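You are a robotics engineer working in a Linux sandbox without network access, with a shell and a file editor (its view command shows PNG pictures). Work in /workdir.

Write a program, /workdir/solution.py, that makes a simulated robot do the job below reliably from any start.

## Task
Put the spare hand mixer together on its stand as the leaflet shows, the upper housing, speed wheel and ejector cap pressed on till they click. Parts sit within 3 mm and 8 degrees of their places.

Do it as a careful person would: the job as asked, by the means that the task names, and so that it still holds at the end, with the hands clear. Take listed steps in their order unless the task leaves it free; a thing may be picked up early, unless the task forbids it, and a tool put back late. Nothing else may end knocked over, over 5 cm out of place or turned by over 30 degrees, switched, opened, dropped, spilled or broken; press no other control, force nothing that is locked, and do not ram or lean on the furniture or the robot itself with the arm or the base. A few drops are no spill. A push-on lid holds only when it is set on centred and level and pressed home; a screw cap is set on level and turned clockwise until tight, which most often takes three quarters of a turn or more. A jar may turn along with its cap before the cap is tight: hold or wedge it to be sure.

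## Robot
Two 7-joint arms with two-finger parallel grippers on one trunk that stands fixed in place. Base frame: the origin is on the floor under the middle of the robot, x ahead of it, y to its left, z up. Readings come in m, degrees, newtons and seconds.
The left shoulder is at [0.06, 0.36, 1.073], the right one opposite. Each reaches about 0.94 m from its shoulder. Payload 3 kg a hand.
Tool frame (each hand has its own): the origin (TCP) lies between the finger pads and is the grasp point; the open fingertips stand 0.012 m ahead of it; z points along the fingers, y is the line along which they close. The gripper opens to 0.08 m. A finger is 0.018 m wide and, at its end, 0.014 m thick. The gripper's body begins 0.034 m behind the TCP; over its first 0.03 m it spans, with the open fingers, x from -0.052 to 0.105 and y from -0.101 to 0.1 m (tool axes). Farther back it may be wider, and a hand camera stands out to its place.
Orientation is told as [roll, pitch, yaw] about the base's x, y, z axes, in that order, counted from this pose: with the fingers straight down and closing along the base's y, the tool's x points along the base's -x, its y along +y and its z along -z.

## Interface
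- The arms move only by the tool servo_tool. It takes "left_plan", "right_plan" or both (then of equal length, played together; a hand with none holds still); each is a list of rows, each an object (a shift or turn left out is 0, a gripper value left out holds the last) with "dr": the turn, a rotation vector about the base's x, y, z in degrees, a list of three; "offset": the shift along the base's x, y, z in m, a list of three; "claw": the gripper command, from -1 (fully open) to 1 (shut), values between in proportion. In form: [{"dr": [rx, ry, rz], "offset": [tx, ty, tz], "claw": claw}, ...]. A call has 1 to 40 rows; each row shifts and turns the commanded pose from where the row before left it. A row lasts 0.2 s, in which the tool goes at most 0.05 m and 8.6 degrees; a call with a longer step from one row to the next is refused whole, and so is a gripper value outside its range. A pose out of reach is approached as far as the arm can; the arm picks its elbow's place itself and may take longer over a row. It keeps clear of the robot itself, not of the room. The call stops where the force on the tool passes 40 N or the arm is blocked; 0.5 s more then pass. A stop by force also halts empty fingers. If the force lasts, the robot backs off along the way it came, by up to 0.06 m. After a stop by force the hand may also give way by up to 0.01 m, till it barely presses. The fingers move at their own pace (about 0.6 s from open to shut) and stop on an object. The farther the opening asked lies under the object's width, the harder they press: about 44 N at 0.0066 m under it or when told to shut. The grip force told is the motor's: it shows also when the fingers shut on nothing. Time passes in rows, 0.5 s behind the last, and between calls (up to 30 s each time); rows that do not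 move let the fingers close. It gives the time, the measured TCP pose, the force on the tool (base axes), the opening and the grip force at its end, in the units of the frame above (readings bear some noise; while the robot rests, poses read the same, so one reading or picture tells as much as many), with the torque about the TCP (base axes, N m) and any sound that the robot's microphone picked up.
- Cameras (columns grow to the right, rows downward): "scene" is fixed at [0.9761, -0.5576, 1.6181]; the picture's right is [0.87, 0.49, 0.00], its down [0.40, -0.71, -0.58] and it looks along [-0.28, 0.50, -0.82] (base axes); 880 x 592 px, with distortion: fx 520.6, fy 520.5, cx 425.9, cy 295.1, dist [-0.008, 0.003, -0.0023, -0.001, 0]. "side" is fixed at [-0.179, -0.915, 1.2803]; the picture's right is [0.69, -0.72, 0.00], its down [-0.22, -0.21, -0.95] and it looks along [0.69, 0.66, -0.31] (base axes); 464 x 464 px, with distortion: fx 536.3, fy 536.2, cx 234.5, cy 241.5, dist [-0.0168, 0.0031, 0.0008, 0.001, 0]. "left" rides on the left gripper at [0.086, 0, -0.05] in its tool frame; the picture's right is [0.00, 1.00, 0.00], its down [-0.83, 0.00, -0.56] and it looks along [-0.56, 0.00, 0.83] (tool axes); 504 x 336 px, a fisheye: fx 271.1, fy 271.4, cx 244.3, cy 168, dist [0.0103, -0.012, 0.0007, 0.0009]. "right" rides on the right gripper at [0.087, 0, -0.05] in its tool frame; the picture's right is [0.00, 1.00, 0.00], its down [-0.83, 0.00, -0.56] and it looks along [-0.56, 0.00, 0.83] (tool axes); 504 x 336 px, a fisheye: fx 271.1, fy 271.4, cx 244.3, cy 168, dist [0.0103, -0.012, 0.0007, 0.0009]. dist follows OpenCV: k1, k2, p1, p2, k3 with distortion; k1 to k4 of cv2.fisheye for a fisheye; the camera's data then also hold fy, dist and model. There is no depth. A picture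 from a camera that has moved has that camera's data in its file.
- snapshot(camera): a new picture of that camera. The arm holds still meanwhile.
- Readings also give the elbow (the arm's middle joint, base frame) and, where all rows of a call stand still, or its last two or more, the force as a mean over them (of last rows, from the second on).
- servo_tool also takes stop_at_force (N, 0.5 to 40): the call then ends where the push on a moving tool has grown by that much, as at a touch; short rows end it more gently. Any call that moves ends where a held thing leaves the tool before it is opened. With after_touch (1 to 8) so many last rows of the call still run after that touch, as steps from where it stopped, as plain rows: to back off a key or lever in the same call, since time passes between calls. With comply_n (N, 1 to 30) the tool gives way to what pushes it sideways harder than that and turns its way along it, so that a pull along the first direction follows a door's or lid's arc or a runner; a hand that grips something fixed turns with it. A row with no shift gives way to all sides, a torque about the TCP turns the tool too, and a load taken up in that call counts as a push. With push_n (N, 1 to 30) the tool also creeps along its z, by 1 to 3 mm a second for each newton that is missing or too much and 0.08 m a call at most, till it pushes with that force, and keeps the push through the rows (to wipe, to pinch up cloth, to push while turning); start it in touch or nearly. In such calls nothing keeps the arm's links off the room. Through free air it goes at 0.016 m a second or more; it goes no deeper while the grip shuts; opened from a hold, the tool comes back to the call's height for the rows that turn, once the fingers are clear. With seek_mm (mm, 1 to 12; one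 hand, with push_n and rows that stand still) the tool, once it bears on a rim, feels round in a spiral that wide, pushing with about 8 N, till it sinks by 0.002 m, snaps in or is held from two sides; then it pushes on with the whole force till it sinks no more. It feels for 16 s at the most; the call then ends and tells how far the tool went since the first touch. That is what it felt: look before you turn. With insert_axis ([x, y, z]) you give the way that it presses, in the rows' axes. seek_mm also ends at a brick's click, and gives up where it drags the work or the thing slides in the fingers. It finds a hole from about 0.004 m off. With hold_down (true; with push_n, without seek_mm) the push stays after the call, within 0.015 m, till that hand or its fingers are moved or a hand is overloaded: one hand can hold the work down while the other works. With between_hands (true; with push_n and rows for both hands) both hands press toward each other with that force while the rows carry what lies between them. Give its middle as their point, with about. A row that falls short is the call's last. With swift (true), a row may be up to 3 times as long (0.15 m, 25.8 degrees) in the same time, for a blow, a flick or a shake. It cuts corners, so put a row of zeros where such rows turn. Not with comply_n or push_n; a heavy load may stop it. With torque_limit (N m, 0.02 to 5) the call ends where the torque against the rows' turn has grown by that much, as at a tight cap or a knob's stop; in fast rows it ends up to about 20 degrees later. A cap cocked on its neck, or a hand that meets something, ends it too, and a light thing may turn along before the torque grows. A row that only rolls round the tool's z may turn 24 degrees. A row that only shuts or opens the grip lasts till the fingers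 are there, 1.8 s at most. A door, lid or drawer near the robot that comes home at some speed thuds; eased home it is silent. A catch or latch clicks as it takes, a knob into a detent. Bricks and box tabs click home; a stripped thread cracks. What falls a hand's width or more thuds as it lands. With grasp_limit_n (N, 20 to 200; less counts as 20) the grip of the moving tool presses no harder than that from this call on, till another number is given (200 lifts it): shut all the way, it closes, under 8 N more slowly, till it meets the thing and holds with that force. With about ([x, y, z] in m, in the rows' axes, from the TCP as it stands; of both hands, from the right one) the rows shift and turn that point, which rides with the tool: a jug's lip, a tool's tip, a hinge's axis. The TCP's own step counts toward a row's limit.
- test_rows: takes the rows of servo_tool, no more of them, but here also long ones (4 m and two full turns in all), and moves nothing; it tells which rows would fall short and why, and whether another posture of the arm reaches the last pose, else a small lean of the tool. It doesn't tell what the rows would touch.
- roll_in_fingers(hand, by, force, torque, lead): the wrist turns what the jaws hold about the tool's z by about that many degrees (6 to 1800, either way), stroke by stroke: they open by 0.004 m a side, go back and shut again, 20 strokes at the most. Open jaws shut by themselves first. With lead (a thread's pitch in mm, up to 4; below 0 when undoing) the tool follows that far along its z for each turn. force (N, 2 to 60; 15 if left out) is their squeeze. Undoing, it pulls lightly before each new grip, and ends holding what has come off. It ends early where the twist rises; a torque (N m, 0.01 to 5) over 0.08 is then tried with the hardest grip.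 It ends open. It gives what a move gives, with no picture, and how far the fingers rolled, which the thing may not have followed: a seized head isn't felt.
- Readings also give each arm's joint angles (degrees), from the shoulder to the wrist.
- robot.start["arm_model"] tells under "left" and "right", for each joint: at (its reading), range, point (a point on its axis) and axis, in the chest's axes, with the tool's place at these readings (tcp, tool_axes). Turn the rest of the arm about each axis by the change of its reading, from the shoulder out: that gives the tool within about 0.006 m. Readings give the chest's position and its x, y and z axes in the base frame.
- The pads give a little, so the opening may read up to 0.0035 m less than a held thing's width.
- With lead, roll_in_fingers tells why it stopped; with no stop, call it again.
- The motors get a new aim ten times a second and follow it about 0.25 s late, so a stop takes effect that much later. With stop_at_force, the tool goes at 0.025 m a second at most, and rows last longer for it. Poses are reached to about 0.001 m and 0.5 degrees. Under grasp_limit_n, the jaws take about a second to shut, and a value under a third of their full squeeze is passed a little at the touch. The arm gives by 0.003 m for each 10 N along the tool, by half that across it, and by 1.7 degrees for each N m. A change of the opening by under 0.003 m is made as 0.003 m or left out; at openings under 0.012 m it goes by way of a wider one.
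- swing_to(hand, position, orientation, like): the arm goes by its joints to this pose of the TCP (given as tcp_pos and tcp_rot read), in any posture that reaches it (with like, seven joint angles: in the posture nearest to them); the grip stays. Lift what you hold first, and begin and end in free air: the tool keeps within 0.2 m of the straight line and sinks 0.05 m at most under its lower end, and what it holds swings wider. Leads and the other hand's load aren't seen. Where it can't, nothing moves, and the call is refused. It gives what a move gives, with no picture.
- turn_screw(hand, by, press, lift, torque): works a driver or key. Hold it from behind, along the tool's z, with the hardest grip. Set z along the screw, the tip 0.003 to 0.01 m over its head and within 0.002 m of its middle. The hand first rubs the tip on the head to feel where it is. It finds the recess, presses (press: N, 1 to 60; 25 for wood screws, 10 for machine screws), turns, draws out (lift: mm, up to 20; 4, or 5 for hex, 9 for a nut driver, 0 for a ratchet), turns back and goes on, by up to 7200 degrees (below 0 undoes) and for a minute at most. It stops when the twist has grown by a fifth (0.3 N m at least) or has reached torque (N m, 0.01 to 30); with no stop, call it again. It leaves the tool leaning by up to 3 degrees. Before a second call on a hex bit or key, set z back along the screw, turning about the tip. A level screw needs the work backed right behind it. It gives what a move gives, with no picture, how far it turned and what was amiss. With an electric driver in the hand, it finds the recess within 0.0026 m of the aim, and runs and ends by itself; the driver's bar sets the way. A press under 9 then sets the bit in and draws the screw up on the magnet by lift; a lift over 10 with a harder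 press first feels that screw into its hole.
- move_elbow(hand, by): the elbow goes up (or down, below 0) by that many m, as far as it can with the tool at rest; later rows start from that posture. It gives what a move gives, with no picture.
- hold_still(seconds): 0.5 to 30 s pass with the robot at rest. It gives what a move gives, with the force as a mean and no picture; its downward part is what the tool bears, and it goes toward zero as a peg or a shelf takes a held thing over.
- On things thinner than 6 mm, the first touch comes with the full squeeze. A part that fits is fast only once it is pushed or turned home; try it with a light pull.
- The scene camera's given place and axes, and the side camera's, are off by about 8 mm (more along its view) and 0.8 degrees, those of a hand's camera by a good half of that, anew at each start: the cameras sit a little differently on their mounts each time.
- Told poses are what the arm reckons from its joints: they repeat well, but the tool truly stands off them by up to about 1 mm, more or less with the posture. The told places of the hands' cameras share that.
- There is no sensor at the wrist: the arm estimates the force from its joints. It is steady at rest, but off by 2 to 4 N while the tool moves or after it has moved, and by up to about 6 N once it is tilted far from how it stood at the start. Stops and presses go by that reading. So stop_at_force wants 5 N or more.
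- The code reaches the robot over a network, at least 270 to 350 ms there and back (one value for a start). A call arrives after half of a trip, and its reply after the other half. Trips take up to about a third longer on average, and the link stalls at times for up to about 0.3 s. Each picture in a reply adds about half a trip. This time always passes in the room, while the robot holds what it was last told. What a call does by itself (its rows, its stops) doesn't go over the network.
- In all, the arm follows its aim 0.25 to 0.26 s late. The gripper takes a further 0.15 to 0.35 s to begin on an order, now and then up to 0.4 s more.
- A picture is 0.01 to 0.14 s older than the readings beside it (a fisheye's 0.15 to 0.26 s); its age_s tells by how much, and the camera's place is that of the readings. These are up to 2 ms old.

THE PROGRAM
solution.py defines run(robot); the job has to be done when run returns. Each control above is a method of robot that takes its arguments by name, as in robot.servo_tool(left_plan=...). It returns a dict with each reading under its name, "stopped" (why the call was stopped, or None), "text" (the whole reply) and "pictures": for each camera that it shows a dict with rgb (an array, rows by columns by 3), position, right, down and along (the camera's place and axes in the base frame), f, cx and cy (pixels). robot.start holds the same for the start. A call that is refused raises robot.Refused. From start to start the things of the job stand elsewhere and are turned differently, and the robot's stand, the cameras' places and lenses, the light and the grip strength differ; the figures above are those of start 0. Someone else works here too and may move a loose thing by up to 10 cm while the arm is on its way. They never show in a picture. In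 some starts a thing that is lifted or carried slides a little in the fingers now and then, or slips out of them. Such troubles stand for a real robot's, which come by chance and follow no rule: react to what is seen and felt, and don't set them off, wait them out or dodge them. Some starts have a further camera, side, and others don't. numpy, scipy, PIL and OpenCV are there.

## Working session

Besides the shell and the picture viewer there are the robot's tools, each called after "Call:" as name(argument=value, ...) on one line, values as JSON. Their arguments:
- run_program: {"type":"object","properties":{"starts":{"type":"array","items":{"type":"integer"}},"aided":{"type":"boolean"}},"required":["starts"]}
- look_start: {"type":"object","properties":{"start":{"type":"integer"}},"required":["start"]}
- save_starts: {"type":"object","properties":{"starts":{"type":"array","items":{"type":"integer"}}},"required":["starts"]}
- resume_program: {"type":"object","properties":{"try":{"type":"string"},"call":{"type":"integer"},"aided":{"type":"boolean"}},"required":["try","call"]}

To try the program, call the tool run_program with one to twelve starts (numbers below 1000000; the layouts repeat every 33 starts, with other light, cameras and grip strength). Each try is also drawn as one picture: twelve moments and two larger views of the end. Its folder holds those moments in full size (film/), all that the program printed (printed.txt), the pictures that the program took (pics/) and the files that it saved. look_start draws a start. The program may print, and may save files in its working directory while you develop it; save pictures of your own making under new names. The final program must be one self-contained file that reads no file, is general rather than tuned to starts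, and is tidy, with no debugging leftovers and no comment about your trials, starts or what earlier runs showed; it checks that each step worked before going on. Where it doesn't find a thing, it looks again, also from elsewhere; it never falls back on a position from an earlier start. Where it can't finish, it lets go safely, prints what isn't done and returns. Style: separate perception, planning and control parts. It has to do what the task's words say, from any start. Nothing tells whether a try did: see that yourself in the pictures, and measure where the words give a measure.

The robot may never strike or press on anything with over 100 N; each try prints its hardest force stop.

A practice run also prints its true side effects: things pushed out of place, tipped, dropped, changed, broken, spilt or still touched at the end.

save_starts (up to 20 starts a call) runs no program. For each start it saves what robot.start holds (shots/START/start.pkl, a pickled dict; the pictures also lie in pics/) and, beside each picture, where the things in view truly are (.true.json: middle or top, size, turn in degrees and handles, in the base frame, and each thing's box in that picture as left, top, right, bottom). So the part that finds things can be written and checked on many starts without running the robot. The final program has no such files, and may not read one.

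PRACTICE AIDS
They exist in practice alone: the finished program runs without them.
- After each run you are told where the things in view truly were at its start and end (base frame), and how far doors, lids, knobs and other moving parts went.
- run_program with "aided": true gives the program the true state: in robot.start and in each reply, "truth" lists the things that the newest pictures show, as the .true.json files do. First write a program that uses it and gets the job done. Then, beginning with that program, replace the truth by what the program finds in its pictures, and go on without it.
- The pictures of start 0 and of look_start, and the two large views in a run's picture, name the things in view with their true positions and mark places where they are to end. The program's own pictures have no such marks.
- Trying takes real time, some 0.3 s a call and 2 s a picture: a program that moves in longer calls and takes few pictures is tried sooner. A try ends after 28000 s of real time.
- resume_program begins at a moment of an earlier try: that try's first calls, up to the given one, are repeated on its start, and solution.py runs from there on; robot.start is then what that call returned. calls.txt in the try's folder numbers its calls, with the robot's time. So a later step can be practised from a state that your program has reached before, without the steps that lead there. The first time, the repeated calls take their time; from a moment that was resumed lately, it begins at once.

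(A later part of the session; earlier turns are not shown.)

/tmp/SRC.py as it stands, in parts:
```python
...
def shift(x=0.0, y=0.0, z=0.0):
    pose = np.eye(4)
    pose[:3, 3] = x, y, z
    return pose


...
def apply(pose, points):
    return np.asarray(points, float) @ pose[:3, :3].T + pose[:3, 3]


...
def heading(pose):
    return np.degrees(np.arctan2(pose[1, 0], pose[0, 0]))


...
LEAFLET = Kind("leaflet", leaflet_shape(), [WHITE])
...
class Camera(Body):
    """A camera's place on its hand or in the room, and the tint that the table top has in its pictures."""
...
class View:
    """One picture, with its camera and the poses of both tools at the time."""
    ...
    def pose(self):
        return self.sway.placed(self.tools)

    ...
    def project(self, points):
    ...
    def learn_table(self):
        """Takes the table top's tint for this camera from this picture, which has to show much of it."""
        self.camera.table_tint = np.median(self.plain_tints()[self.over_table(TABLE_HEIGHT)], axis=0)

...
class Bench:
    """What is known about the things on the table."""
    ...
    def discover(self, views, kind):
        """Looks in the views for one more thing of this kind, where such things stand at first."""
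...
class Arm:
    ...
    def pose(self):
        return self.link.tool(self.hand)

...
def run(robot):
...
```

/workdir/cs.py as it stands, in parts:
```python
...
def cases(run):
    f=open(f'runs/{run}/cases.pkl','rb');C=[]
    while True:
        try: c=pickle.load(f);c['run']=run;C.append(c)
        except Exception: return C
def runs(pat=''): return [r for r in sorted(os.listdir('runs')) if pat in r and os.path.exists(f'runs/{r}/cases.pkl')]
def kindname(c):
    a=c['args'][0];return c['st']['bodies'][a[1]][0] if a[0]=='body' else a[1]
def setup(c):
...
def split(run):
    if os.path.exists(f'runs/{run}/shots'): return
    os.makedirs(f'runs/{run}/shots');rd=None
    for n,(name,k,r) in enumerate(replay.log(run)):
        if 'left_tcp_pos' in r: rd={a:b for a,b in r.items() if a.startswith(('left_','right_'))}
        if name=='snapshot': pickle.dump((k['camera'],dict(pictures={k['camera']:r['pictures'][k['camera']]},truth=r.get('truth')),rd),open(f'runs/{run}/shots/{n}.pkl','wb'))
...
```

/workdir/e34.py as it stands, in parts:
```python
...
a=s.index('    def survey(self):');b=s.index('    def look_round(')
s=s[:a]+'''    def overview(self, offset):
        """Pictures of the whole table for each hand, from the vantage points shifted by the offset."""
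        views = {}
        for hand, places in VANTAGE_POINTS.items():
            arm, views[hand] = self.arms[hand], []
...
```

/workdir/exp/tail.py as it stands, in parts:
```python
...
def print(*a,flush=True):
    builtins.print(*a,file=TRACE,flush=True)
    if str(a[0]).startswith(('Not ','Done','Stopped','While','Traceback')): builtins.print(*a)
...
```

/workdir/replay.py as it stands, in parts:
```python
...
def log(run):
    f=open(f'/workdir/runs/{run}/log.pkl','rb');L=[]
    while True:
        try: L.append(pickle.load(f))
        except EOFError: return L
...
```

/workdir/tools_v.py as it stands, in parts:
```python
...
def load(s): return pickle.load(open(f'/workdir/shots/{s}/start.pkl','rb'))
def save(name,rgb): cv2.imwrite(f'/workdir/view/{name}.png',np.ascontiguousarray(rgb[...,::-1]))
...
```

```bash
cd /workdir && export OMP_NUM_THREADS=1 OPENBLAS_NUM_THREADS=1; grep -n "scene" src/*.py | head; cat > x9.py <<'EOF'
from dev import *
from multiprocessing import Pool
from PIL import Image
def one(s):
    st=pickle.load(open(f'shots/{s}/start.pkl','rb'));pic=st['pictures']['scene'];v=View(pic,Camera(pic),{});v.learn_table();b=Bench();t=time.time()
    L=b.discover([v],LEAFLET);im=pic['rgb'].copy()
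    if L:
        P=v.project(apply(L.pose,[[-210,0,0],[210,0,0],[210,149,257],[-210,149,257]]));cv2.polylines(im,[P.round().astype(np.int32)],True,(255,0,0),3)
    return f'{s}:'+('%d,%d,%d'%(*L.pose[:2,3],heading(L.pose)) if L else 'none')+f' {b.dbg[:2]} {time.time()-t:.0f}s',cv2.resize(im,(220,148),interpolation=cv2.INTER_AREA)
R=Pool(2).map(one,range(33));print(*[r[0] for r in R],sep=' | ')
T=[r[1] for r in R]+[R[0][1]*0]*3
Image.fromarray(np.vstack([np.hstack(T[i:i+6]) for i in range(0,36,6)])).save('view/a.png')
EOF
python x9.py
```

```text
0:957,-168,-101 [0.45] 1s | 1:996,-72,-98 [0.68] 1s | 2:921,-353,-90 [0.27] 1s | 3:954,-173,-91 [0.23] 1s | 4:993,-159,-104 [0.44] 1s | 5:none [] 1s | 6:949,44,-99 [0.31] 1s | 7:956,-24,-79 [0.3] 1s | 8:968,-178,-90 [0.57] 1s | 9:983,-64,-83 [0.27] 1s | 10:950,-58,-72 [0.45] 1s | 11:960,92,-90 [0.46] 1s | 12:542,44,-102 [0.24] 1s | 13:920,-101,-90 [0.59] 1s | 14:954,20,-73 [0.4] 1s | 15:980,-202,-77 [0.72] 1s | 16:539,388,-95 [0.23] 1s | 17:978,-36,-97 [0.29] 1s | 18:984,-90,-95 [0.31] 1s | 19:1015,180,-53 [0.26] 1s | 20:955,40,-79 [0.32] 1s | 21:944,-138,-95 [0.28] 1s | 22:957,-193,-99 [0.31] 1s | 23:993,8,-94 [0.29] 1s | 24:946,-229,-99 [0.23] 1s | 25:910,-43,-100 [0.29] 1s | 26:956,-119,-91 [0.59] 1s | 27:964,-231,-108 [0.56] 1s | 28:982,4,-89 [0.26] 1s | 29:952,-30,-78 [0.33] 1s | 30:979,-182,-101 [0.45] 1s | 31:952,58,-78 [0.41] 1s | 32:957,-168,-90 [0.57] 1s
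```

View /workdir/view/a.png

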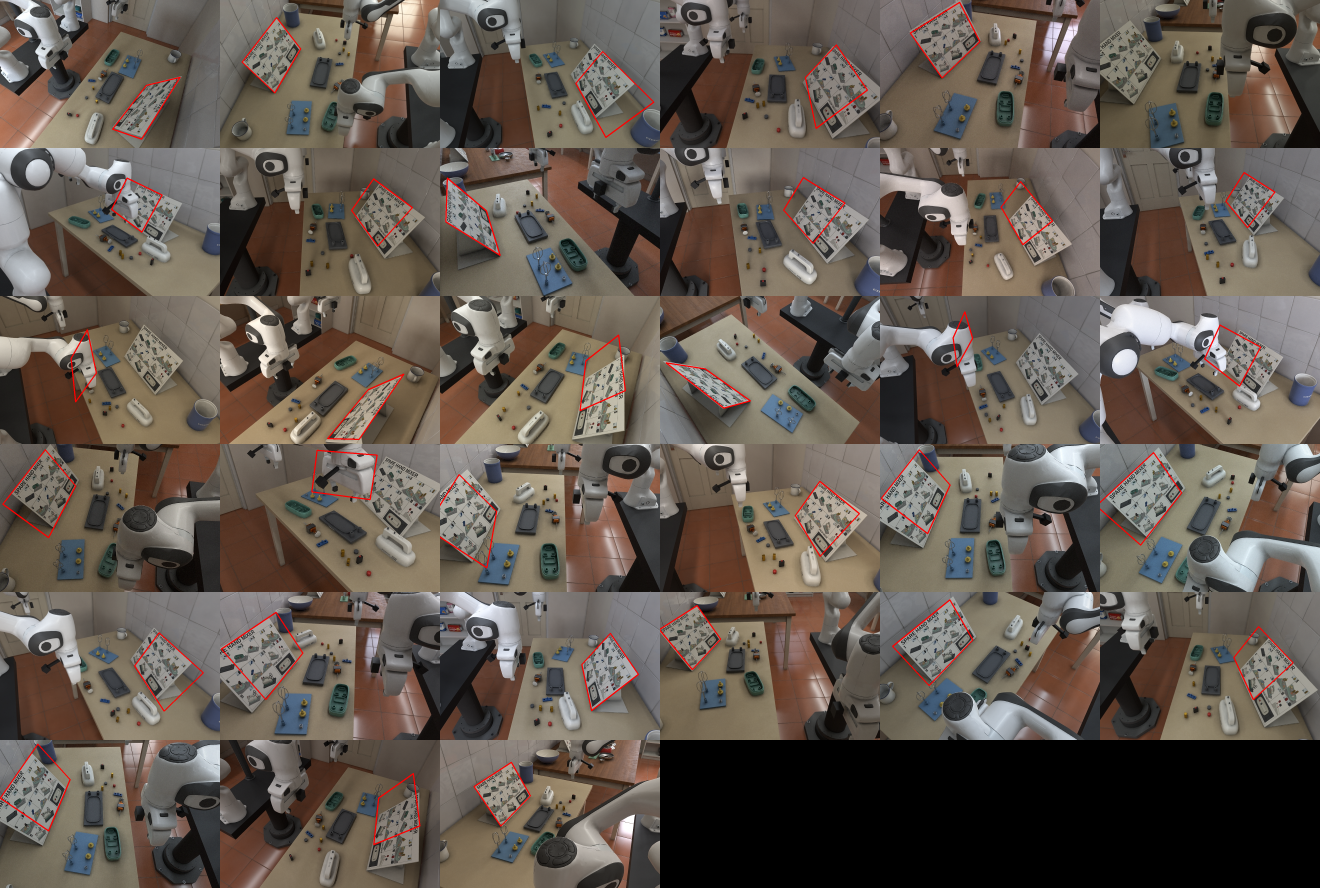

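```bash
cd /workdir && export OMP_NUM_THREADS=1 OPENBLAS_NUM_THREADS=1; cat > x10.py <<'EOF'
from cs import *
from multiprocessing import Pool
from PIL import Image
LEAFLET.look_alikes=[shift(x) for x in (0,-55,55,-110,110,-165,165,-220,220,-275,275,-330,330)]
def one(run):
    split(run);f=open(f'runs/{run}/cases.pkl','rb');C=[]
    for i in range(12):
        try: c=pickle.load(f);c['run']=run;C.append(c)
        except Exception: break
    try: a=[c for c in C if kindname(c)=='leaflet'][0];l=[c for c in C if kindname(c)=='lower housing'][0]
    except IndexError: return
    bench,V,_=setup(a);V+=setup(l)[1];t=time.time();L=bench.discover(V,LEAFLET)
    pic=pickle.load(open(f'runs/{run}/log.pkl','rb'))[2]['pictures']['scene'];v=View(pic,Camera(pic),{});im=pic['rgb'].copy()
    if L:
        P=v.project(apply(L.pose,[[-210,0,0],[210,0,0],[210,149,257],[-210,149,257]]));cv2.polylines(im,[P.round().astype(np.int32)],True,(255,0,0),3)
    return f'{int(run[9:])%33}:'+('%d,%d,%d'%(*L.pose[:2,3],heading(L.pose)) if L else 'none')+f' {bench.dbg[:2]} {time.time()-t:.0f}s',cv2.resize(im,(220,148),interpolation=cv2.INTER_AREA)
RS=list({int(r[9:]):r for r in runs('02') if r[:3] in('025','026','027','028')}.values())[:36]
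R=[r for r in Pool(2).map(one,RS) if r];print(*[r[0] for r in R],sep=' | ')
T=[r[1] for r in R]+[R[0][1]*0]*(-len(R)%6)
Image.fromarray(np.vstack([np.hstack(T[i:i+6]) for i in range(0,len(T),6)])).save('view/a.png')
EOF
time python x10.py
```

```text
0:968,-159,-102 [0.74, 0.59] 11s | 1:1016,-91,-98 [0.64, 0.55] 8s | 4:979,-137,-105 [0.62, 0.62] 6s | 7:992,-122,-79 [0.68, 0.5] 9s | 9:1015,-219,-87 [0.7, 0.68] 6s | 10:1001,-240,-71 [0.59, 0.44] 9s | 11:979,1,-90 [0.67, 0.55] 7s | 12:993,-117,-85 [0.65, 0.59] 8s | 14:1007,-137,-78 [0.71, 0.67] 12s | 15:993,-189,-75 [0.47, 0.46] 11s | 16:986,-134,-93 [0.58, 0.57] 12s | 17:994,-211,-103 [0.64, 0.64] 7s | 2:933,-239,-90 [0.63, 0.63] 8s | 3:991,-249,-78 [0.64, 0.48] 8s | 18:990,-161,-96 [0.67, 0.54] 5s | 19:999,-165,-108 [0.76, 0.58] 11s | 20:983,16,-92 [0.7, 0.58] 10s | 21:944,-188,-90 [0.63, 0.51] 8s | 22:993,-93,-97 [0.7, 0.57] 10s | 23:993,-52,-92 [0.76, 0.69] 8s | 24:976,-151,-100 [0.77, 0.63] 7s | 25:960,35,-103 [0.69, 0.69] 10s | 26:970,-133,-91 [0.73, 0.61] 8s | 27:980,-213,-108 [0.69, 0.69] 14s | 28:984,-15,-88 [0.68, 0.53] 10s | 29:1009,-213,-76 [0.64, 0.49] 12s | 30:1006,-74,-102 [0.75, 0.63] 14s | 31:992,-112,-83 [0.68, 0.53] 12s | 32:968,-146,-89 [0.7, 0.7] 9s | 0:968,-160,-102 [0.74, 0.58] 11s | 1:1014,-94,-99 [0.76, 0.56] 6s | 2:931,-239,-90 [0.66, 0.64] 9s | 3:993,-246,-77 [0.68, 0.57] 6s | 4:978,-142,-105 [0.66, 0.59] 7s | 5:1015,-87,-93 [0.65, 0.56] 7s | 6:939,-145,-97 [0.7, 0.69] 12s
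real	2m48.251s
user	5m24.593s
sys	0m2.503s
```

View /workdir/view/a.png

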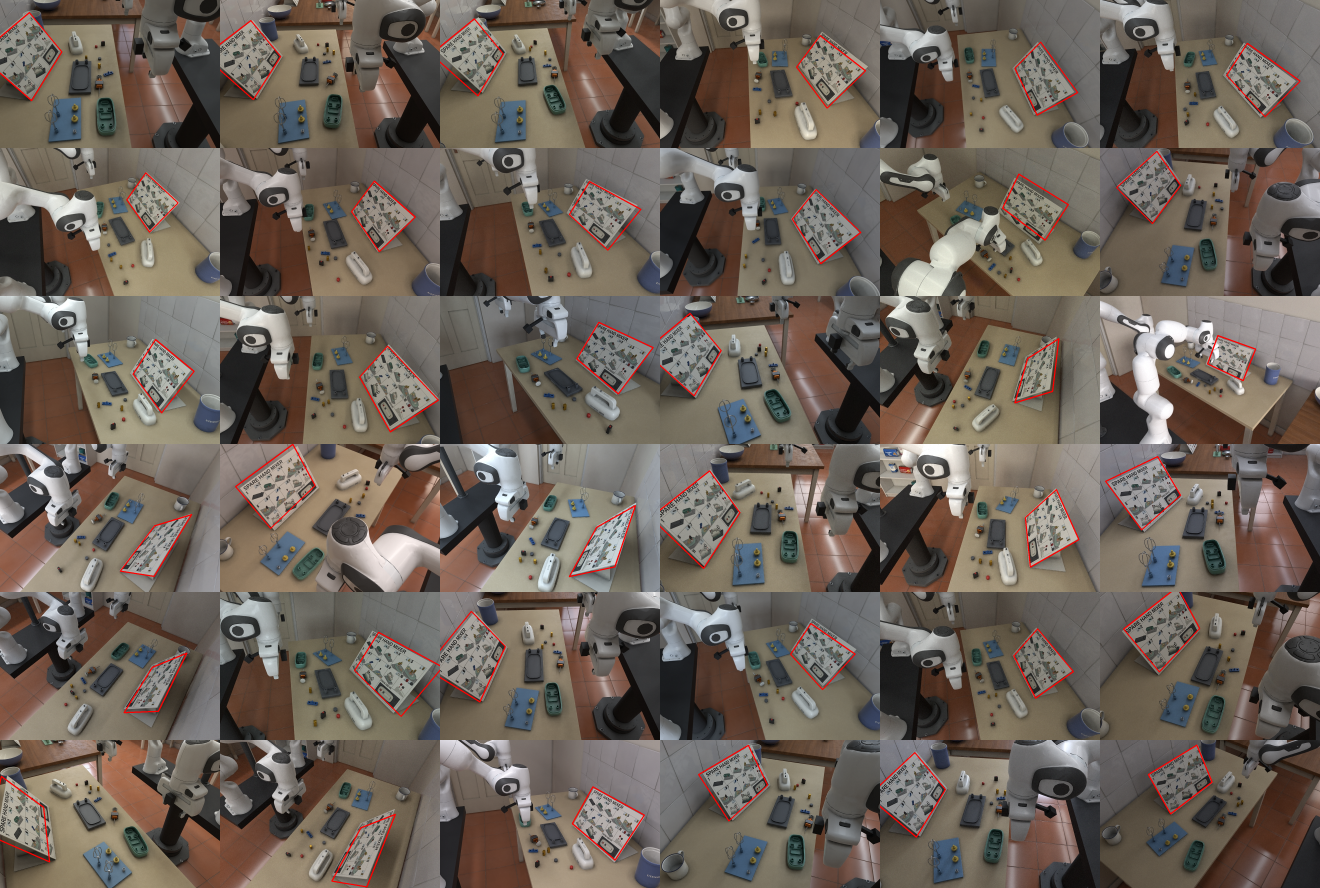

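```bash
cd /workdir && cat x10.py && grep -n "LEAFLET" src/*.py && cat src/d_view.py
```

```text
from cs import *
from multiprocessing import Pool
from PIL import Image
LEAFLET.look_alikes=[shift(x) for x in (0,-55,55,-110,110,-165,165,-220,220,-275,275,-330,330)]
def one(run):
    split(run);f=open(f'runs/{run}/cases.pkl','rb');C=[]
    for i in range(12):
        try: c=pickle.load(f);c['run']=run;C.append(c)
        except Exception: break
    try: a=[c for c in C if kindname(c)=='leaflet'][0];l=[c for c in C if kindname(c)=='lower housing'][0]
    except IndexError: return
    bench,V,_=setup(a);V+=setup(l)[1];t=time.time();L=bench.discover(V,LEAFLET)
    pic=pickle.load(open(f'runs/{run}/log.pkl','rb'))[2]['pictures']['scene'];v=View(pic,Camera(pic),{});im=pic['rgb'].copy()
    if L:
        P=v.project(apply(L.pose,[[-210,0,0],[210,0,0],[210,149,257],[-210,149,257]]));cv2.polylines(im,[P.round().astype(np.int32)],True,(255,0,0),3)
    return f'{int(run[9:])%33}:'+('%d,%d,%d'%(*L.pose[:2,3],heading(L.pose)) if L else 'none')+f' {bench.dbg[:2]} {time.time()-t:.0f}s',cv2.resize(im,(220,148),interpolation=cv2.INTER_AREA)
RS=list({int(r[9:]):r for r in runs('02') if r[:3] in('025','026','027','028')}.values())[:36]
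R=[r for r in Pool(2).map(one,RS) if r];print(*[r[0] for r in R],sep=' | ')
T=[r[1] for r in R]+[R[0][1]*0]*(-len(R)%6)
Image.fromarray(np.vstack([np.hstack(T[i:i+6]) for i in range(0,len(T),6)])).save('view/a.png')
src/c_shapes.py:192:LEAFLET = Kind("leaflet", leaflet_shape(), [WHITE])
src/f_find.py:133:    if kind is LEAFLET:
src/g_bench.py:95:        pages = [KDTree(apply(leaflet.pose, LEAFLET.shape.cloud)) for leaflet in self.all(LEAFLET)]
src/j_job.py:53:        bench.discover(views["right"], LEAFLET)


class Body:
    """A thing with a pose and a belief about it, in the base frame or on a carrier: a hand or another body."""

    def __init__(self, kind, pose, carrier=None, spread=RESTING):
        self.kind, self.pose, self.carrier = kind, pose, carrier
        self.height = None      # of its origin in its frame, if it is known to stand upright there
        self.strayed = False    # whether it had to be searched for
        self.believe(spread)

    def stand_at(self, height):
        self.height = height
        self.pose = self.resting_pose()
        return self

    def resting_pose(self):
        return self.pose if self.height is None else upright(self.pose, self.height)

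    def believe(self, spread):
        self.prior, self.spread = self.pose, np.array(spread, float)
        return self

    @property
    def held(self):
        return isinstance(self.carrier, str)

    def frame(self, tools=None):
        if isinstance(self.carrier, Body):
            return self.carrier.placed(tools)
        return np.eye(4) if self.carrier is None else tools[self.carrier]

    def placed(self, tools=None):
        return self.frame(tools) @ self.pose

    def centre(self, tools=None):
        return apply(self.placed(tools), self.kind.shape.middle)


# ======================================================================================
# Perception
# ======================================================================================

GAMMA = 1.6
MARGIN = 64     # the widest search in a picture, in pixels
SWAY = (0.4, 0.4, 0.1, 0.01, 0.01, 0.01)


def camera_pose(picture):
    pose = shift(*1000 * np.array(picture["position"]))
    pose[:3, :3] = Rotation.from_matrix(np.array([picture[k] for k in ("right", "down", "along")]).T).as_matrix()
    return pose


def sample(image, pixels):
    """The image's values at a two-dimensional array of pixels."""
    pixels = pixels.astype(np.float32)
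    return cv2.remap(image, pixels[..., 0], pixels[..., 1], cv2.INTER_LINEAR, borderMode=cv2.BORDER_REPLICATE)


class Camera(Body):
    """A camera's place on its hand or in the room, and the tint that the table top has in its pictures."""

    def __init__(self, picture, hand=None, tool=np.eye(4)):
        self.told = inverse(tool) @ camera_pose(picture)
        self.table_tint = None
        super().__init__(None, self.told, hand, (5, 5, 5, 0.5, 0.5, 0.5))


class View:
    """One picture, with its camera and the poses of both tools at the time."""

    def __init__(self, picture, camera, tools, opening=None):
        self.camera, self.tools = camera, dict(tools)
        self.sway = Body(None, np.eye(4), camera, SWAY)     # how the arm was off for this picture
        self.size = np.array(picture["rgb"].shape[1::-1])
        self.focal = np.array([picture["f"], picture.get("fy", picture["f"])])
        self.centre = np.array([picture["cx"], picture["cy"]])
        self.fisheye = picture.get("model") == "fisheye"
        self.dist = np.array(picture.get("dist", [0.0] * 5), float)
        rgb = picture["rgb"].astype(np.float32)
        self.smooth = cv2.GaussianBlur(rgb, (0, 0), 0.7)
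        self.light = cv2.GaussianBlur((rgb / 255) ** GAMMA, (0, 0), 0.7)
        self.grain = max(0.8, float(np.percentile(np.linalg.norm(np.diff(self.smooth, axis=1), axis=2), 35)))
        self.fingers, self.masks = [], {}
        if camera.carrier:
            self.tools[camera.carrier] = camera_pose(picture) @ inverse(camera.told)
            self.fingers = [Body(FINGER, turn(z=a) @ shift(y=opening / 2), camera.carrier) for a in (0, 180)]

    @property
    def pose(self):
        return self.sway.placed(self.tools)

    @property
    def eye(self):
        return self.pose[:3, 3]

    def project(self, points):
        local = apply(inverse(self.pose), points)
        flat, depth, k = local[..., :2], local[..., 2:], self.dist
        if self.fisheye:
            radius = np.maximum(np.linalg.norm(flat, axis=-1, keepdims=True), 1e-9)
            angle = np.minimum(np.arctan2(radius, depth), 1.5)
            flat = flat / radius * angle * np.polyval([k[3], k[2], k[1], k[0], 1], angle ** 2)
        else:
            flat = np.clip(flat / np.maximum(depth, 1.0), -2, 2)
            square = np.sum(flat ** 2, axis=-1, keepdims=True)
            cross = 2 * flat[..., :1] * flat[..., 1:]
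            flat = (flat * np.polyval([k[4], k[1], k[0], 1], square)
                    + cross * k[[2, 3]] + (square + 2 * flat ** 2) * k[[3, 2]])
        return flat * self.focal + self.centre

    def rays(self, pixels):
        flat, k = (np.asarray(pixels, float) - self.centre) / self.focal, self.dist
        if self.fisheye:
            bent = np.maximum(np.linalg.norm(flat, axis=-1, keepdims=True), 1e-9)
            angle = bent
            for _ in range(3):
                angle = bent / np.polyval([k[3], k[2], k[1], k[0], 1], angle ** 2)
            local = np.concatenate([flat / bent * np.sin(angle), np.cos(angle)], axis=-1)
        else:
            flat = flat / np.polyval([k[4], k[1], k[0], 1], np.sum(flat ** 2, axis=-1, keepdims=True))
            local = unit(np.concatenate([flat, np.ones_like(flat[..., :1])], axis=-1))
        return local @ self.pose[:3, :3].T

    def on_level(self, pixels, z):
        """Where the rays through these pixels meet the height z."""
        rays = self.rays(pixels)
        return self.eye + rays * (z - self.eye[2]) / np.minimum(rays[..., 2:], -1e-3)

    def shows(self, pixels, border=3):
        inside = np.all((pixels >= border) & (pixels <= self.size - 1 - border), axis=-1)
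        return inside & (np.linalg.norm((pixels - self.centre) / self.focal, axis=-1) < 1.0)

    def scale(self, point):
        """Pixels for each mm at this point."""
        return self.focal[0] / np.linalg.norm(point - self.eye)

    def over_table(self, z):
        """The pixels whose rays meet the height z over the work area."""
        pixels = np.dstack(np.meshgrid(*map(np.arange, self.size)))
        points = self.on_level(pixels, z)[..., :2]
        return np.all((points > WORK_AREA[0]) & (points < WORK_AREA[1]), axis=2) & self.shows(pixels)

    def covered(self, bodies):
        """The pixels that these bodies take up."""
        mask = np.zeros(self.size[::-1], np.uint8)
        for body in bodies:
            pose = body.placed(self.tools)
            for solid in body.kind.shape.solids:
                cv2.fillConvexPoly(mask, cv2.convexHull(self.project(apply(pose, solid)).round().astype(np.int32)), 1)
        return mask

    @cached_property
    def ridges(self):
        """For each of eight directions, how surely each pixel lies on an edge across that direction."""
        dx, dy = (cv2.Sobel(self.smooth, cv2.CV_32F, *order) / (8 * self.grain) for order in ((1, 0), (0, 1)))
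        xx, xy, yy = (np.sum(a * b, axis=2) for a, b in ((dx, dx), (dx, dy), (dy, dy)))
        maps = []
        for angle in np.arange(8) * np.pi / 8:
            c, s = float(np.cos(angle)), float(np.sin(angle))
            square = np.maximum(c * c * xx + 2 * c * s * xy + s * s * yy, 0)
            crest = np.maximum(np.sqrt(square) - cv2.GaussianBlur(np.sqrt(square), (0, 0), 2.5), 0)
            value = crest ** 2 / (crest ** 2 + 2) * (square / (xx + yy + 1e-6)) ** 3
            maps.append(np.pad(cv2.GaussianBlur(value, (0, 0), 0.8), MARGIN))
        return np.array(maps)

    def plain_tints(self):
        red, green, blue = np.moveaxis(np.log(self.smooth + 4), 2, 0)
        return np.dstack([red - green, blue - green, np.log(self.smooth.mean(axis=2) + 4)])

    def learn_table(self):
        """Takes the table top's tint for this camera from this picture, which has to show much of it."""
        self.camera.table_tint = np.median(self.plain_tints()[self.over_table(TABLE_HEIGHT)], axis=0)

    @cached_property
    def tints(self):
        """Each pixel's colour against that of the table top, which cancels the light and the camera's cast."""
        tints, table = self.plain_tints(), self.camera.table_tint.copy()
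        bare = np.all(np.abs(tints[..., :2] - table[:2]) < 0.03, axis=2)
        if bare.mean() > 0.03:
            table[2] = np.median(tints[bare, 2])
        return tints - table

    def coloured(self, colours):
        """The pixels that have one of these colours."""
        key = tuple(colours)
        if key not in self.masks:
            ranges = [cv2.inRange(self.tints, *np.array(colour).T) for colour in colours]
            self.masks[key] = (np.max(ranges, axis=0) > 0).astype(np.float32)
        return self.masks[key]
```

```bash
cd /workdir && cat src/c_shapes.py
```

```text
# Each shape stands on its origin. The mixer's front, where the beaters go in, is toward -x.

def stand_shape():
    shape = Shape(2.5).box(256, 112, 1, 20, fillet=2.5, crease=0)
    shape.loft([oval(95, 44, 20), oval(97, 46, 28), oval(95, 44, 28), oval(93, 42, 20)],
               shift(-16), caps=(False, False))
    for y in (-28, 28):
        at = shift(102, y)
        shape.lathe([(9, 20), (9, 45.6), (5.4, 45.6), (3.5, 43.6), (3.5, 20)], at, caps=(False, False))
        shape.outline(circle(3.5, 43.6), at).outline(circle(9, 20), at)
    return shape


def board_shape():
    shape = Shape(2.5).box(220, 130, 0, 7.5, fillet=1, crease=0)
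    for x in (-70, 10):
        shape.lathe([(7, 7.5), (7, 33.3)], shift(x, 35.5)).outline(circle(7, 7.5), shift(x, 35.5))
    for x in (-25, 35):
        shape.lathe([(7, 7.5), (7, 18)], shift(x, -40), crease=0, rim=0)
    return shape.lathe([(3, 7.5), (3, 19)], shift(-80, -40), crease=0, rim=0)


def lower_housing_shape():
    wall = [(89.5, 38.5, 0), (92.3, 41.2, 3), (92.3, 41.2, 27.6), (88.6, 37.7, 27.9), (88.6, 37.7, 31.5),
            (87.9, 36.5, 33.8), (86, 34.9, 33.8), (86, 34.9, 26), (89, 38, 24), (89, 38, 4)]
    shape = Shape(2.0).loft([oval(*level) for level in wall], caps=(True, False))
    for y in (-17.5, 17.5):
        shape.lathe([(7.9, 4), (7.9, 16.8), (4.3, 16.8), (4.3, 4)], shift(-50, y), caps=(False, False))
    for x, y, length, width, top in ((0, 0, 33.4, 51.4, 14.7), (74, 0, 19.2, 33.4, 15.6),
                                     (33.5, -19.5, 19.4, 21.4, 14.7), (33.5, 19.5, 19.4, 21.4, 14.7)):
        flaps = [(4, 4), (0, top), (3.4, top), (6.4, 4)]
        shape.loft([rectangle(length - less, width - less, z) for less, z in flaps], shift(x, y),
                   caps=(False, False), crease=0.5, rim=0.5)
    return shape


def upper_housing_shape():
    inside = [(16, 14, 43), (5.8, 6.3, 32.5), (3.3, 3.3, 0)]
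    outside = [(0, 0, 0), (0.3, 0.4, 20), (2.6, 3.2, 34), (10.3, 9.5, 44), (22, 17, 48.5)]
    shape = Shape(2.0).loft([oval(92.2 - a, 41.2 - b, z, 4.15) for a, b, z in inside + outside])

    def side(inset, y):
        bend = [[47 + (18.5 - inset) * np.cos(a), 74.9 + (18.5 - inset) * np.sin(a), y]
                for a in np.radians([20, 37, 55, 72, 90])]
        front, top, under = inset - 70, 93.4 - inset, 71 + inset
        return np.array([[66.5 - inset, under, y], *bend, [front + 3.6, top, y], [front, top - 3.6, y],
                         [front, under + 1, y], [front + 1, under, y]])

    shape.loft([side(3.6, -12.9), side(0, -9.3), side(0, 9.3), side(3.6, 12.9)], turn(x=90), crease=0)
    for length, foot, head in ((26.5, -56.75, -56.75), (24, 59, 53.5)):
        shape.loft([rectangle(length, 25.8, z, 6) + [x, 0, 0] for x, z in ((foot, 45.5), (head, 75))], crease=0)
    for x, radius, top in ((-56, 3.9, 102.7), (-20, 2.85, 101.8)):
        shape.lathe([(radius, 93.4), (radius, top - 1), (radius - 1, top)], shift(x), crease=3, rim=3)
        shape.outline(circle(radius, 93.4), shift(x), weight=3)
    return shape


def motor_shape():
    shape, axis = Shape(1.5).box(26, 44, 0, 36, fillet=2.5, crease=0), shift(z=18) @ turn(y=90)
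    for x in (-18.1, 18.1):
        shape.box(9.7, 32.2, 13.3, 32.7, shift(x), fillet=3.8, crease=0)
    for radius, start, end in ((2.4, -66.3, -23), (6.8, 25, 39.7), (2.2, 39.7, 58), (16.2, 58, 59.6)):
        shape.lathe([(radius, start), (radius, end)], axis)
    for angle in range(0, 180, 30):
        shape.box(32.4, 1, 48, 58, axis @ turn(z=angle), crease=0, rim=0)
    return shape


def wheel_shape():
    return Shape(1.0).lathe([(4, 0), (4, 12), (14.4, 12), (14.4, 19.6), (6.5, 19.6), (6.5, 31), (4, 31),
                             (4, 41.8), (2.2, 43.6)], count=24)


def brush_shape():
    shape = Shape(1.0).box(12, 14, 0, 36, fillet=1, crease=0)
    for side in (-90, 90):
        shape.outline(rectangle(6.2, 8.4, 7), shift(z=17.7) @ turn(x=side))
    return shape


def switch_shape():
    return Shape(1.0).box(12, 26, 0, 33.6, crease=0.3).box(6, 7.8, 33.6, 38.8).outline(rectangle(6, 7.8, 33.6))


def yoke_shape():
    shape = Shape(1.0).box(18, 56, 0, 8.3).lathe([(3.45, 8), (3.45, 22.2), (1.7, 24)])
    for y in (-17.5, 17.5):
        shape.outline(circle(4.8, 0), shift(0, y, 8.3)).outline(circle(4.8, 0), shift(y=y) @ turn(x=180))
    return shape


def spring_shape():
    shape = Shape(0.7).lathe([(6.4, 1.2), (6.4, 14.6)], caps=(False, False), crease=0)
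    for z in (0.8, 15):
        wire = [(5.7 + 0.8 * np.cos(a), z + 0.8 * np.sin(a)) for a in np.radians(np.arange(-90, 271, 45))]
        shape.lathe(wire, caps=(False, False), crease=0)
    return shape


def cap_shape():
    shape = Shape(0.8).lathe([(8.9, 0), (8.9, 14.3), (7.8, 15.3), (5.75, 16.5), (2.9, 17.6)], crease=0)
    return shape.outline(circle(4.6, 0), turn(x=180), weight=3)


def speed_wheel_shape():
    shape = Shape(0.8).lathe([(10.6, 0), (10.6, 12), (9, 13.5)], crease=0)
    return shape.outline(circle(3.3, 0), turn(x=180), weight=3)


def beater_shape():
    shape = Shape(1.5).lathe([(3, 0), (3, 74)], count=12, crease=2, rim=2)
    loop = np.array([[21.3 * np.sin(a), 0, 106 - 34.3 * np.cos(a)] for a in np.radians(np.arange(0, 361, 30))])
    for quarter in (turn(), turn(z=90)):
        for start, end in zip(loop, loop[1:]):
            run = end - start
            at = quarter @ shift(*start) @ turn(y=np.degrees(np.arctan2(run[0], run[2])))
            shape.lathe([(1.5, 0), (1.5, np.linalg.norm(run))], at, count=6, caps=(False, False), crease=0, rim=0.5)
    return shape


def finger_shape():
    """A finger in the tool frame, with its pad's face at y = 0; only the pad's outline is looked for."""
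    shape = Shape(0.7).loft([rectangle(16, 14, z) for z in (-5.4, 9.45)], shift(y=7), crease=0, rim=0)
    shape.loft([rectangle(21, 14, -34) + [0, 20, 0], rectangle(18, 7, -5.7) + [0, 11.5, 0]], crease=0, rim=0)
    for x in (-8.6, 8.6):
        face = [np.sign(x), 0, 0]
        shape.line([x, 1.2, 9.75], [x, 8.5, 9.75], face).line([x, 9.35, -4.7], [x, 9.3, 8.75], face)
        shape.line([-x, 1, -5.7], [-x, 7.05, -5.7], face).line([0.85 * x, 8.1, -5.7], [-0.85 * x, 8.05, -5.7], face)
    return shape


def leaflet_shape():
    return Shape(5.0).loft([rectangle(420, 3, 0), rectangle(420, 3, 257) + [0, 149, 0]])


# Colours are ranges of log(red / green), log(blue / green) and log(brightness), less those of the table top.
GREEN = ((-0.90, -0.25), (-0.10, 0.20), (-2.5, 0.4))
LIGHT_BLUE = ((-0.50, -0.25), (0.30, 0.48), (-0.7, 0.3))
DARK_BLUE = ((-0.90, -0.20), (0.47, 1.00), (-2.0, 0.1))
RED = ((0.38, 1.40), (-0.20, 0.25), (-2.0, 0.3))
COPPER = ((0.29, 0.90), (-1.80, -0.20), (-1.8, 0.5))
BRASS = ((0.09, 0.34), (-1.80, -0.30), (-1.8, 0.6))
YELLOW = ((-0.10, 0.12), (-1.00, -0.20), (-1.5, 0.5))
GREY = ((-0.22, -0.01), (0.07, 0.33), (-1.6, -0.15))
BLACK = ((-0.15, 0.12), (-0.08, 0.28), (-2.8, -0.75))
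WHITE = ((-0.14, -0.02), (0.05, 0.23), (-0.4, 0.9))
STEEL = ((-0.27, -0.02), (0.04, 0.31), (-1.8, 0.9))


class Kind:
    """A kind of thing and how to know it. Its first colour is the one that it is searched by."""

    def __init__(self, name, shape, colours, period=360, twin=None, rests=(0, 90), flanks=(), topples=0.92):
        self.name, self.shape, self.colours = name, shape, colours
        self.rests = rests      # the leans at which it can be put on a table
        self.flanks = flanks    # the turns about x at which it may also lie after a fall
        self.topples = topples  # how readily it comes to lie on its side, from 0 to 1
        self.sure = 0.42 if STEEL in colours else 0.35     # the likeness from which a search for it ends
        self.period = period    # the turn about z after which it is the same; 0 if it is round
        self.spins = [turn(z=angle) for angle in range(0, 360, period or 15)]
        self.look_alikes = [np.eye(4)]
        if twin:                # a turn about its middle after which it has nearly the same outline
            self.look_alikes.append(shift(*shape.middle) @ turn(z=twin) @ shift(*-shape.middle))

    def offset(self, pose, reference):
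        """How far apart two poses are, in mm and in degrees, where turns that change nothing do not count."""
        local = inverse(reference) @ pose
        twist = wrap(heading(local), self.period) if self.period else 0.0
        return np.linalg.norm(apply(local, self.shape.middle) - self.shape.middle), np.hypot(lean(local), twist)

    def laid(self, pose, level=0.0):
        """The pose raised or lowered until the thing touches the level."""
        return shift(z=level - apply(pose, self.shape.cloud)[:, 2].min()) @ pose

    def ways_to_lie(self):
        """A pose on the height 0 for each side that the thing may come to rest on."""
        sides = np.arange(0, max(self.period, 1), np.clip(self.period / 2, 1, 90))
        turns = [turn(y=rest) @ turn(z=side) for rest in self.rests for side in (sides if rest % 180 else [0])]
        return [self.laid(pose) for pose in (*turns, *(turn(x=flank) for flank in self.flanks))]

    def odds(self, pose):
        """How likely the thing is to rest at this lean, against standing upright."""
        return self.topples ** (lean(pose) / 90)

    def alike(self, pose, reference):
        far, angle = self.offset(pose, reference)
        return far < 0.2 * self.shape.radius and angle < 300 / self.shape.radius


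LEAFLET = Kind("leaflet", leaflet_shape(), [WHITE])
BOARD = Kind("drying board", board_shape(), [LIGHT_BLUE], twin=180)
STAND = Kind("stand", stand_shape(), [GREY, BLACK], twin=180)
LOWER = Kind("lower housing", lower_housing_shape(), [GREEN], twin=180, rests=(0,), topples=0.6)
MOTOR = Kind("motor", motor_shape(), [COPPER, GREY, WHITE, BLACK], twin=180, topples=0.85)
WHEEL = Kind("worm wheel", wheel_shape(), [YELLOW], 0, rests=(0, 49, 115))
BRUSH = Kind("brush holder", brush_shape(), [BRASS], 180, twin=90)
SWITCH = Kind("speed switch", switch_shape(), [BLACK, RED], 180, twin=90)
YOKE = Kind("ejector yoke", yoke_shape(), [DARK_BLUE], 180)
SPRING = Kind("ejector spring", spring_shape(), [STEEL], 0, topples=1)
UPPER = Kind("upper housing", upper_housing_shape(), [WHITE, GREY], twin=180, rests=(0,), flanks=(-113, 113),
             topples=0.8)
CAP = Kind("ejector cap", cap_shape(), [RED], 0)
DIAL = Kind("speed wheel", speed_wheel_shape(), [GREY, BLACK], 0)
BEATER = Kind("beater", beater_shape(), [STEEL], 90, twin=45, rests=(82,), topples=1)
FINGER = Kind("finger", finger_shape(), [BLACK])

BOARD_WARE = (BEATER, WHEEL, SPRING)
BOARD_TOP = 8.0
BOARD_SOCKETS = [(-70, 35.5, BOARD_TOP), (10, 35.5, BOARD_TOP)]

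TABLE_HEIGHT = 740.0                            # a first guess, which the survey corrects
WORK_AREA = np.array([[545, -680], [1060, 480]])

# How far a pose may be off: along and about x, y and z of its frame.
RESTING = (20, 20, 0.1, 0.1, 0.1, 20)
LEANING = (20, 20, 0.1, 1, 1, 20)
SETTLED = (2, 2, 0.1, 0.05, 0.05, 2)
SEATED = (2, 2, 1, 2, 2, 3)
TUMBLED = (5, 5, 5, 15, 15, 15)

# The same for a thing in the fingers: z is up and y the line along which they close.
GRIPPED = (1.5, 0.3, 0.3, 0.3, 0.5, 0.5)
SNATCHED = (2, 0.5, 1, 2, 3, 2)
SAGGED = (0.5, 0.3, 3, 0.3, 1, 0.5)
SWUNG = (1.5, 0.5, 3, 1, 4, 1)
```

```bash
cd /workdir && sed -n 1,120p src/j_job.py; grep -n "look_alikes" src/*.py; grep -n "Camera(\|View(\|\.carrier" src/*.py
```

```text
class Job:
    """Takes the steps of the leaflet in turn, and checks each."""

    PATIENCE = 1600.0   # the seconds that one step may take
    ROUND = 100.0       # the least that one try at it counts for
    PROBES = 14

    def __init__(self, robot):
        self.link, self.bench = Link(robot), Bench()
        self.arms = {hand: Arm(self.link, hand, self.bench) for hand in ("left", "right")}
        self.left, self.right = self.arms.values()
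        self.seated = {}        # the part of each step that is done

    def other(self, arm):
        return self.right if arm is self.left else self.left

    def steps_left(self):
        return [step for step in STEPS if step not in self.seated]

    def strategy(self, step):
        return Strategy(self.bench, {hand: arm.planner for hand, arm in self.arms.items()}, step)

    # ---- Looking ----

    def overview(self, offset):
        """Pictures of the whole table for each hand, from the vantage points shifted by the offset."""
        views = {}
        for hand, places in VANTAGE_POINTS.items():
            arm, views[hand] = self.arms[hand], []
            for x, y, height, tilt in places:
                arm.travel(shift(*offset) @ pointing(x, y, self.bench.level + height, 0, tilt), opening=10)
                views[hand].append(arm.look())
            if arm is self.left:
                arm.park()
        return views

    def survey(self):
        """Finds everything on the table, and the cameras' true places on the hands."""
        bench, pictures = self.bench, self.link.robot.start["pictures"]
        first = [View(pictures[hand], arm.camera, self.link.tools, arm.opening) for hand, arm in self.arms.items()]
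        for view in first:
            view.learn_table()
            find_mount(view)
        for offset in ((0, 0, 0), (30, 50, 40), (30, -50, 40)):
            views = self.overview(offset)
            if bench.anchor(first + views["left"] + views["right"], {STAND: views["right"][1:], BOARD: views["left"]}):
                break
        else:
            raise Failure("the stand or the drying board is not to be seen")
        trace("level", bench.level, [arm.camera.pose[:3, 3] for arm in self.arms.values()])  # DEV
        bench.discover(views["right"], LEAFLET)
        trace("leaflet", bench.dbg)  # DEV
        for kind in sorted((step.kind for step in STEPS), key=lambda kind: -kind.shape.radius):
            near = bench.all(BOARD)[0].centre() if kind in BOARD_WARE else bench.all(STAND)[0].centre() - [100, 100, 0]
            if not bench.discover(views["left" if kind in (LOWER, *BOARD_WARE) else "right"], kind):
                trace("NOT FOUND", kind.name, bench.dbg)  # DEV
                if not bench.discover(self.look_round(near, 220, 2), kind):
                    bench.missing.append(Body(kind, shift(*near)))

    def look_round(self, target, far, count=3):
        """Pictures of a place from several sides, with the hand that is nearer to it."""
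        arm, views = self.left if target[1] > 40 else self.right, []
        self.other(arm).park()
        for _ in range(count):
            tool = arm.planner.viewpoint(target, far, [view.tools[arm.hand] for view in views])
            if tool is not None:
                arm.travel(tool, 10)
                views.append(arm.look())
        return views

    def suspects(self, part, seats):
        """The spots at which a missing part may be: where it was, then what shows farther and farther off."""
        last = part.centre()
        for seat in seats:
            if np.linalg.norm((seat - part.pose)[:2, 3]) < 30:
                yield apply(seat, part.kind.shape.middle)
        if self.bench.bears(part):
            yield last
        places = product(np.linspace(*WORK_AREA[:, 0], 5)[1::2], np.linspace(*WORK_AREA[:, 1], 9)[1::2])
        for place in [last[:2], *sorted(map(np.array, places), key=lambda place: np.linalg.norm(place - last[:2]))]:
            views = self.look_round(np.r_[place, self.bench.level], 280)
            if len(views) > 1:
                spots = self.bench.traces(views, part.kind, place, 200)
                trace("traces", place, np.array(spots[:4]))  # DEV
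                yield from spots[:3]

    def search(self, part):
        """Finds a missing part, however it lies; if it sits in its place, its step is done."""
        kind, bench, tried, finds = part.kind, self.bench, [], []
        steps = [step for step in self.steps_left() if step.kind is kind and bench.all(step.parent)]
        seats = [bench.goal(step) for step in steps]
        for spot in self.suspects(part, seats):
            if all(np.linalg.norm(spot - other) > 0.4 * kind.shape.radius for other in tried):
                tried.append(spot)
                views = self.look_round(spot, 150 + min(1.2 * kind.shape.radius, 120))
                near = [pose for pose in (part.pose, *seats)
                        if np.linalg.norm(apply(pose, kind.shape.middle) - spot) < kind.shape.radius]
                value, body = bench.retrieve(views, kind, spot, near) if views else (0.0, None)
                trace("retrieve", spot, value, body)  # DEV
                if value > kind.sure - 0.1:
                    finds.append((value * bench.trust(body), body, views))
                    if finds[-1][0] >= kind.sure:
                        break
        if not finds:
            raise Failure(f"the {kind.name} is not to be found")
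        _, body, views = max(finds, key=worth)
        bench.regain(part, body)
        for step in steps:
            parent = bench.all(step.parent)[0]
            if distance(body.pose, bench.goal(step)) < 12 and (self.link.clicked or not step.clicks):
                fit([(view, parent) for view in views], [parent.believe(SETTLED)], bench.bodies, (3, 2))
                if step.holds(inverse(parent.placed()) @ body.pose):
                    self.note_seated(step, body)

    def inspect(self, step):
        """Looks at the mixer, corrects the pose of the step's parent, and tells whether all is still in place."""
        parent, target = self.bench.all(step.parent)[0], self.bench.goal(step)[:3, 3]
        for view in self.look_round(target, 170, 1):
src/c_shapes.py:163:        self.look_alikes = [np.eye(4)]
src/c_shapes.py:165:            self.look_alikes.append(shift(*shape.middle) @ turn(z=twin) @ shift(*-shape.middle))
src/g_bench.py:48:        poses = distinct(kind, [guess.pose @ twin for guess in guesses if guess for twin in kind.look_alikes])
src/g_bench.py:195:        for twin in kind.look_alikes[:1 if body.strayed else 2]:
src/d_view.py:7:        self.kind, self.pose, self.carrier = kind, pose, carrier
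src/d_view.py:26:        return isinstance(self.carrier, str)
src/d_view.py:29:        if isinstance(self.carrier, Body):
src/d_view.py:30:            return self.carrier.placed(tools)
src/d_view.py:31:        return np.eye(4) if self.carrier is None else tools[self.carrier]
src/d_view.py:61:class Camera(Body):
src/d_view.py:86:        if camera.carrier:
src/d_view.py:87:            self.tools[camera.carrier] = camera_pose(picture) @ inverse(camera.told)
src/d_view.py:88:            self.fingers = [Body(FINGER, turn(z=a) @ shift(y=opening / 2), camera.carrier) for a in (0, 180)]
src/e_fit.py:117:            for unknown, sign in ((body, 1), (body.carrier, 1), (view.camera, -1), (view.sway, -1)):
src/g_bench.py:18:        return [body for body in self.all(kind) if body.carrier is None]
src/g_bench.py:221:        tool, others = view.tools[part.carrier], [body for body in self.bodies if body is not part]
src/g_bench.py:234:        self.dbg = [round(value, 2), difference(seen.carrier.pose, np.eye(4))]  # DEV
src/i_control.py:55:        self.camera = Camera(start["pictures"][hand], hand, self.pose)
src/i_control.py:73:        return View(picture, self.camera, self.link.tools, self.opening)
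src/i_control.py:185:        part.pose, part.carrier, part.height = nudged(np.eye(4), offset) @ inverse(grasp.pose), self.hand, None
src/i_control.py:192:        part.pose, part.carrier = part.placed(self.link.tools), None
src/j_job.py:42:        first = [View(pictures[hand], arm.camera, self.link.tools, arm.opening) for hand, arm in self.arms.items()]
src/j_job.py:138:            if part in (other, other.carrier):
src/j_job.py:144:        part.pose, part.carrier = inverse(parent.placed()) @ part.placed(), parent
```

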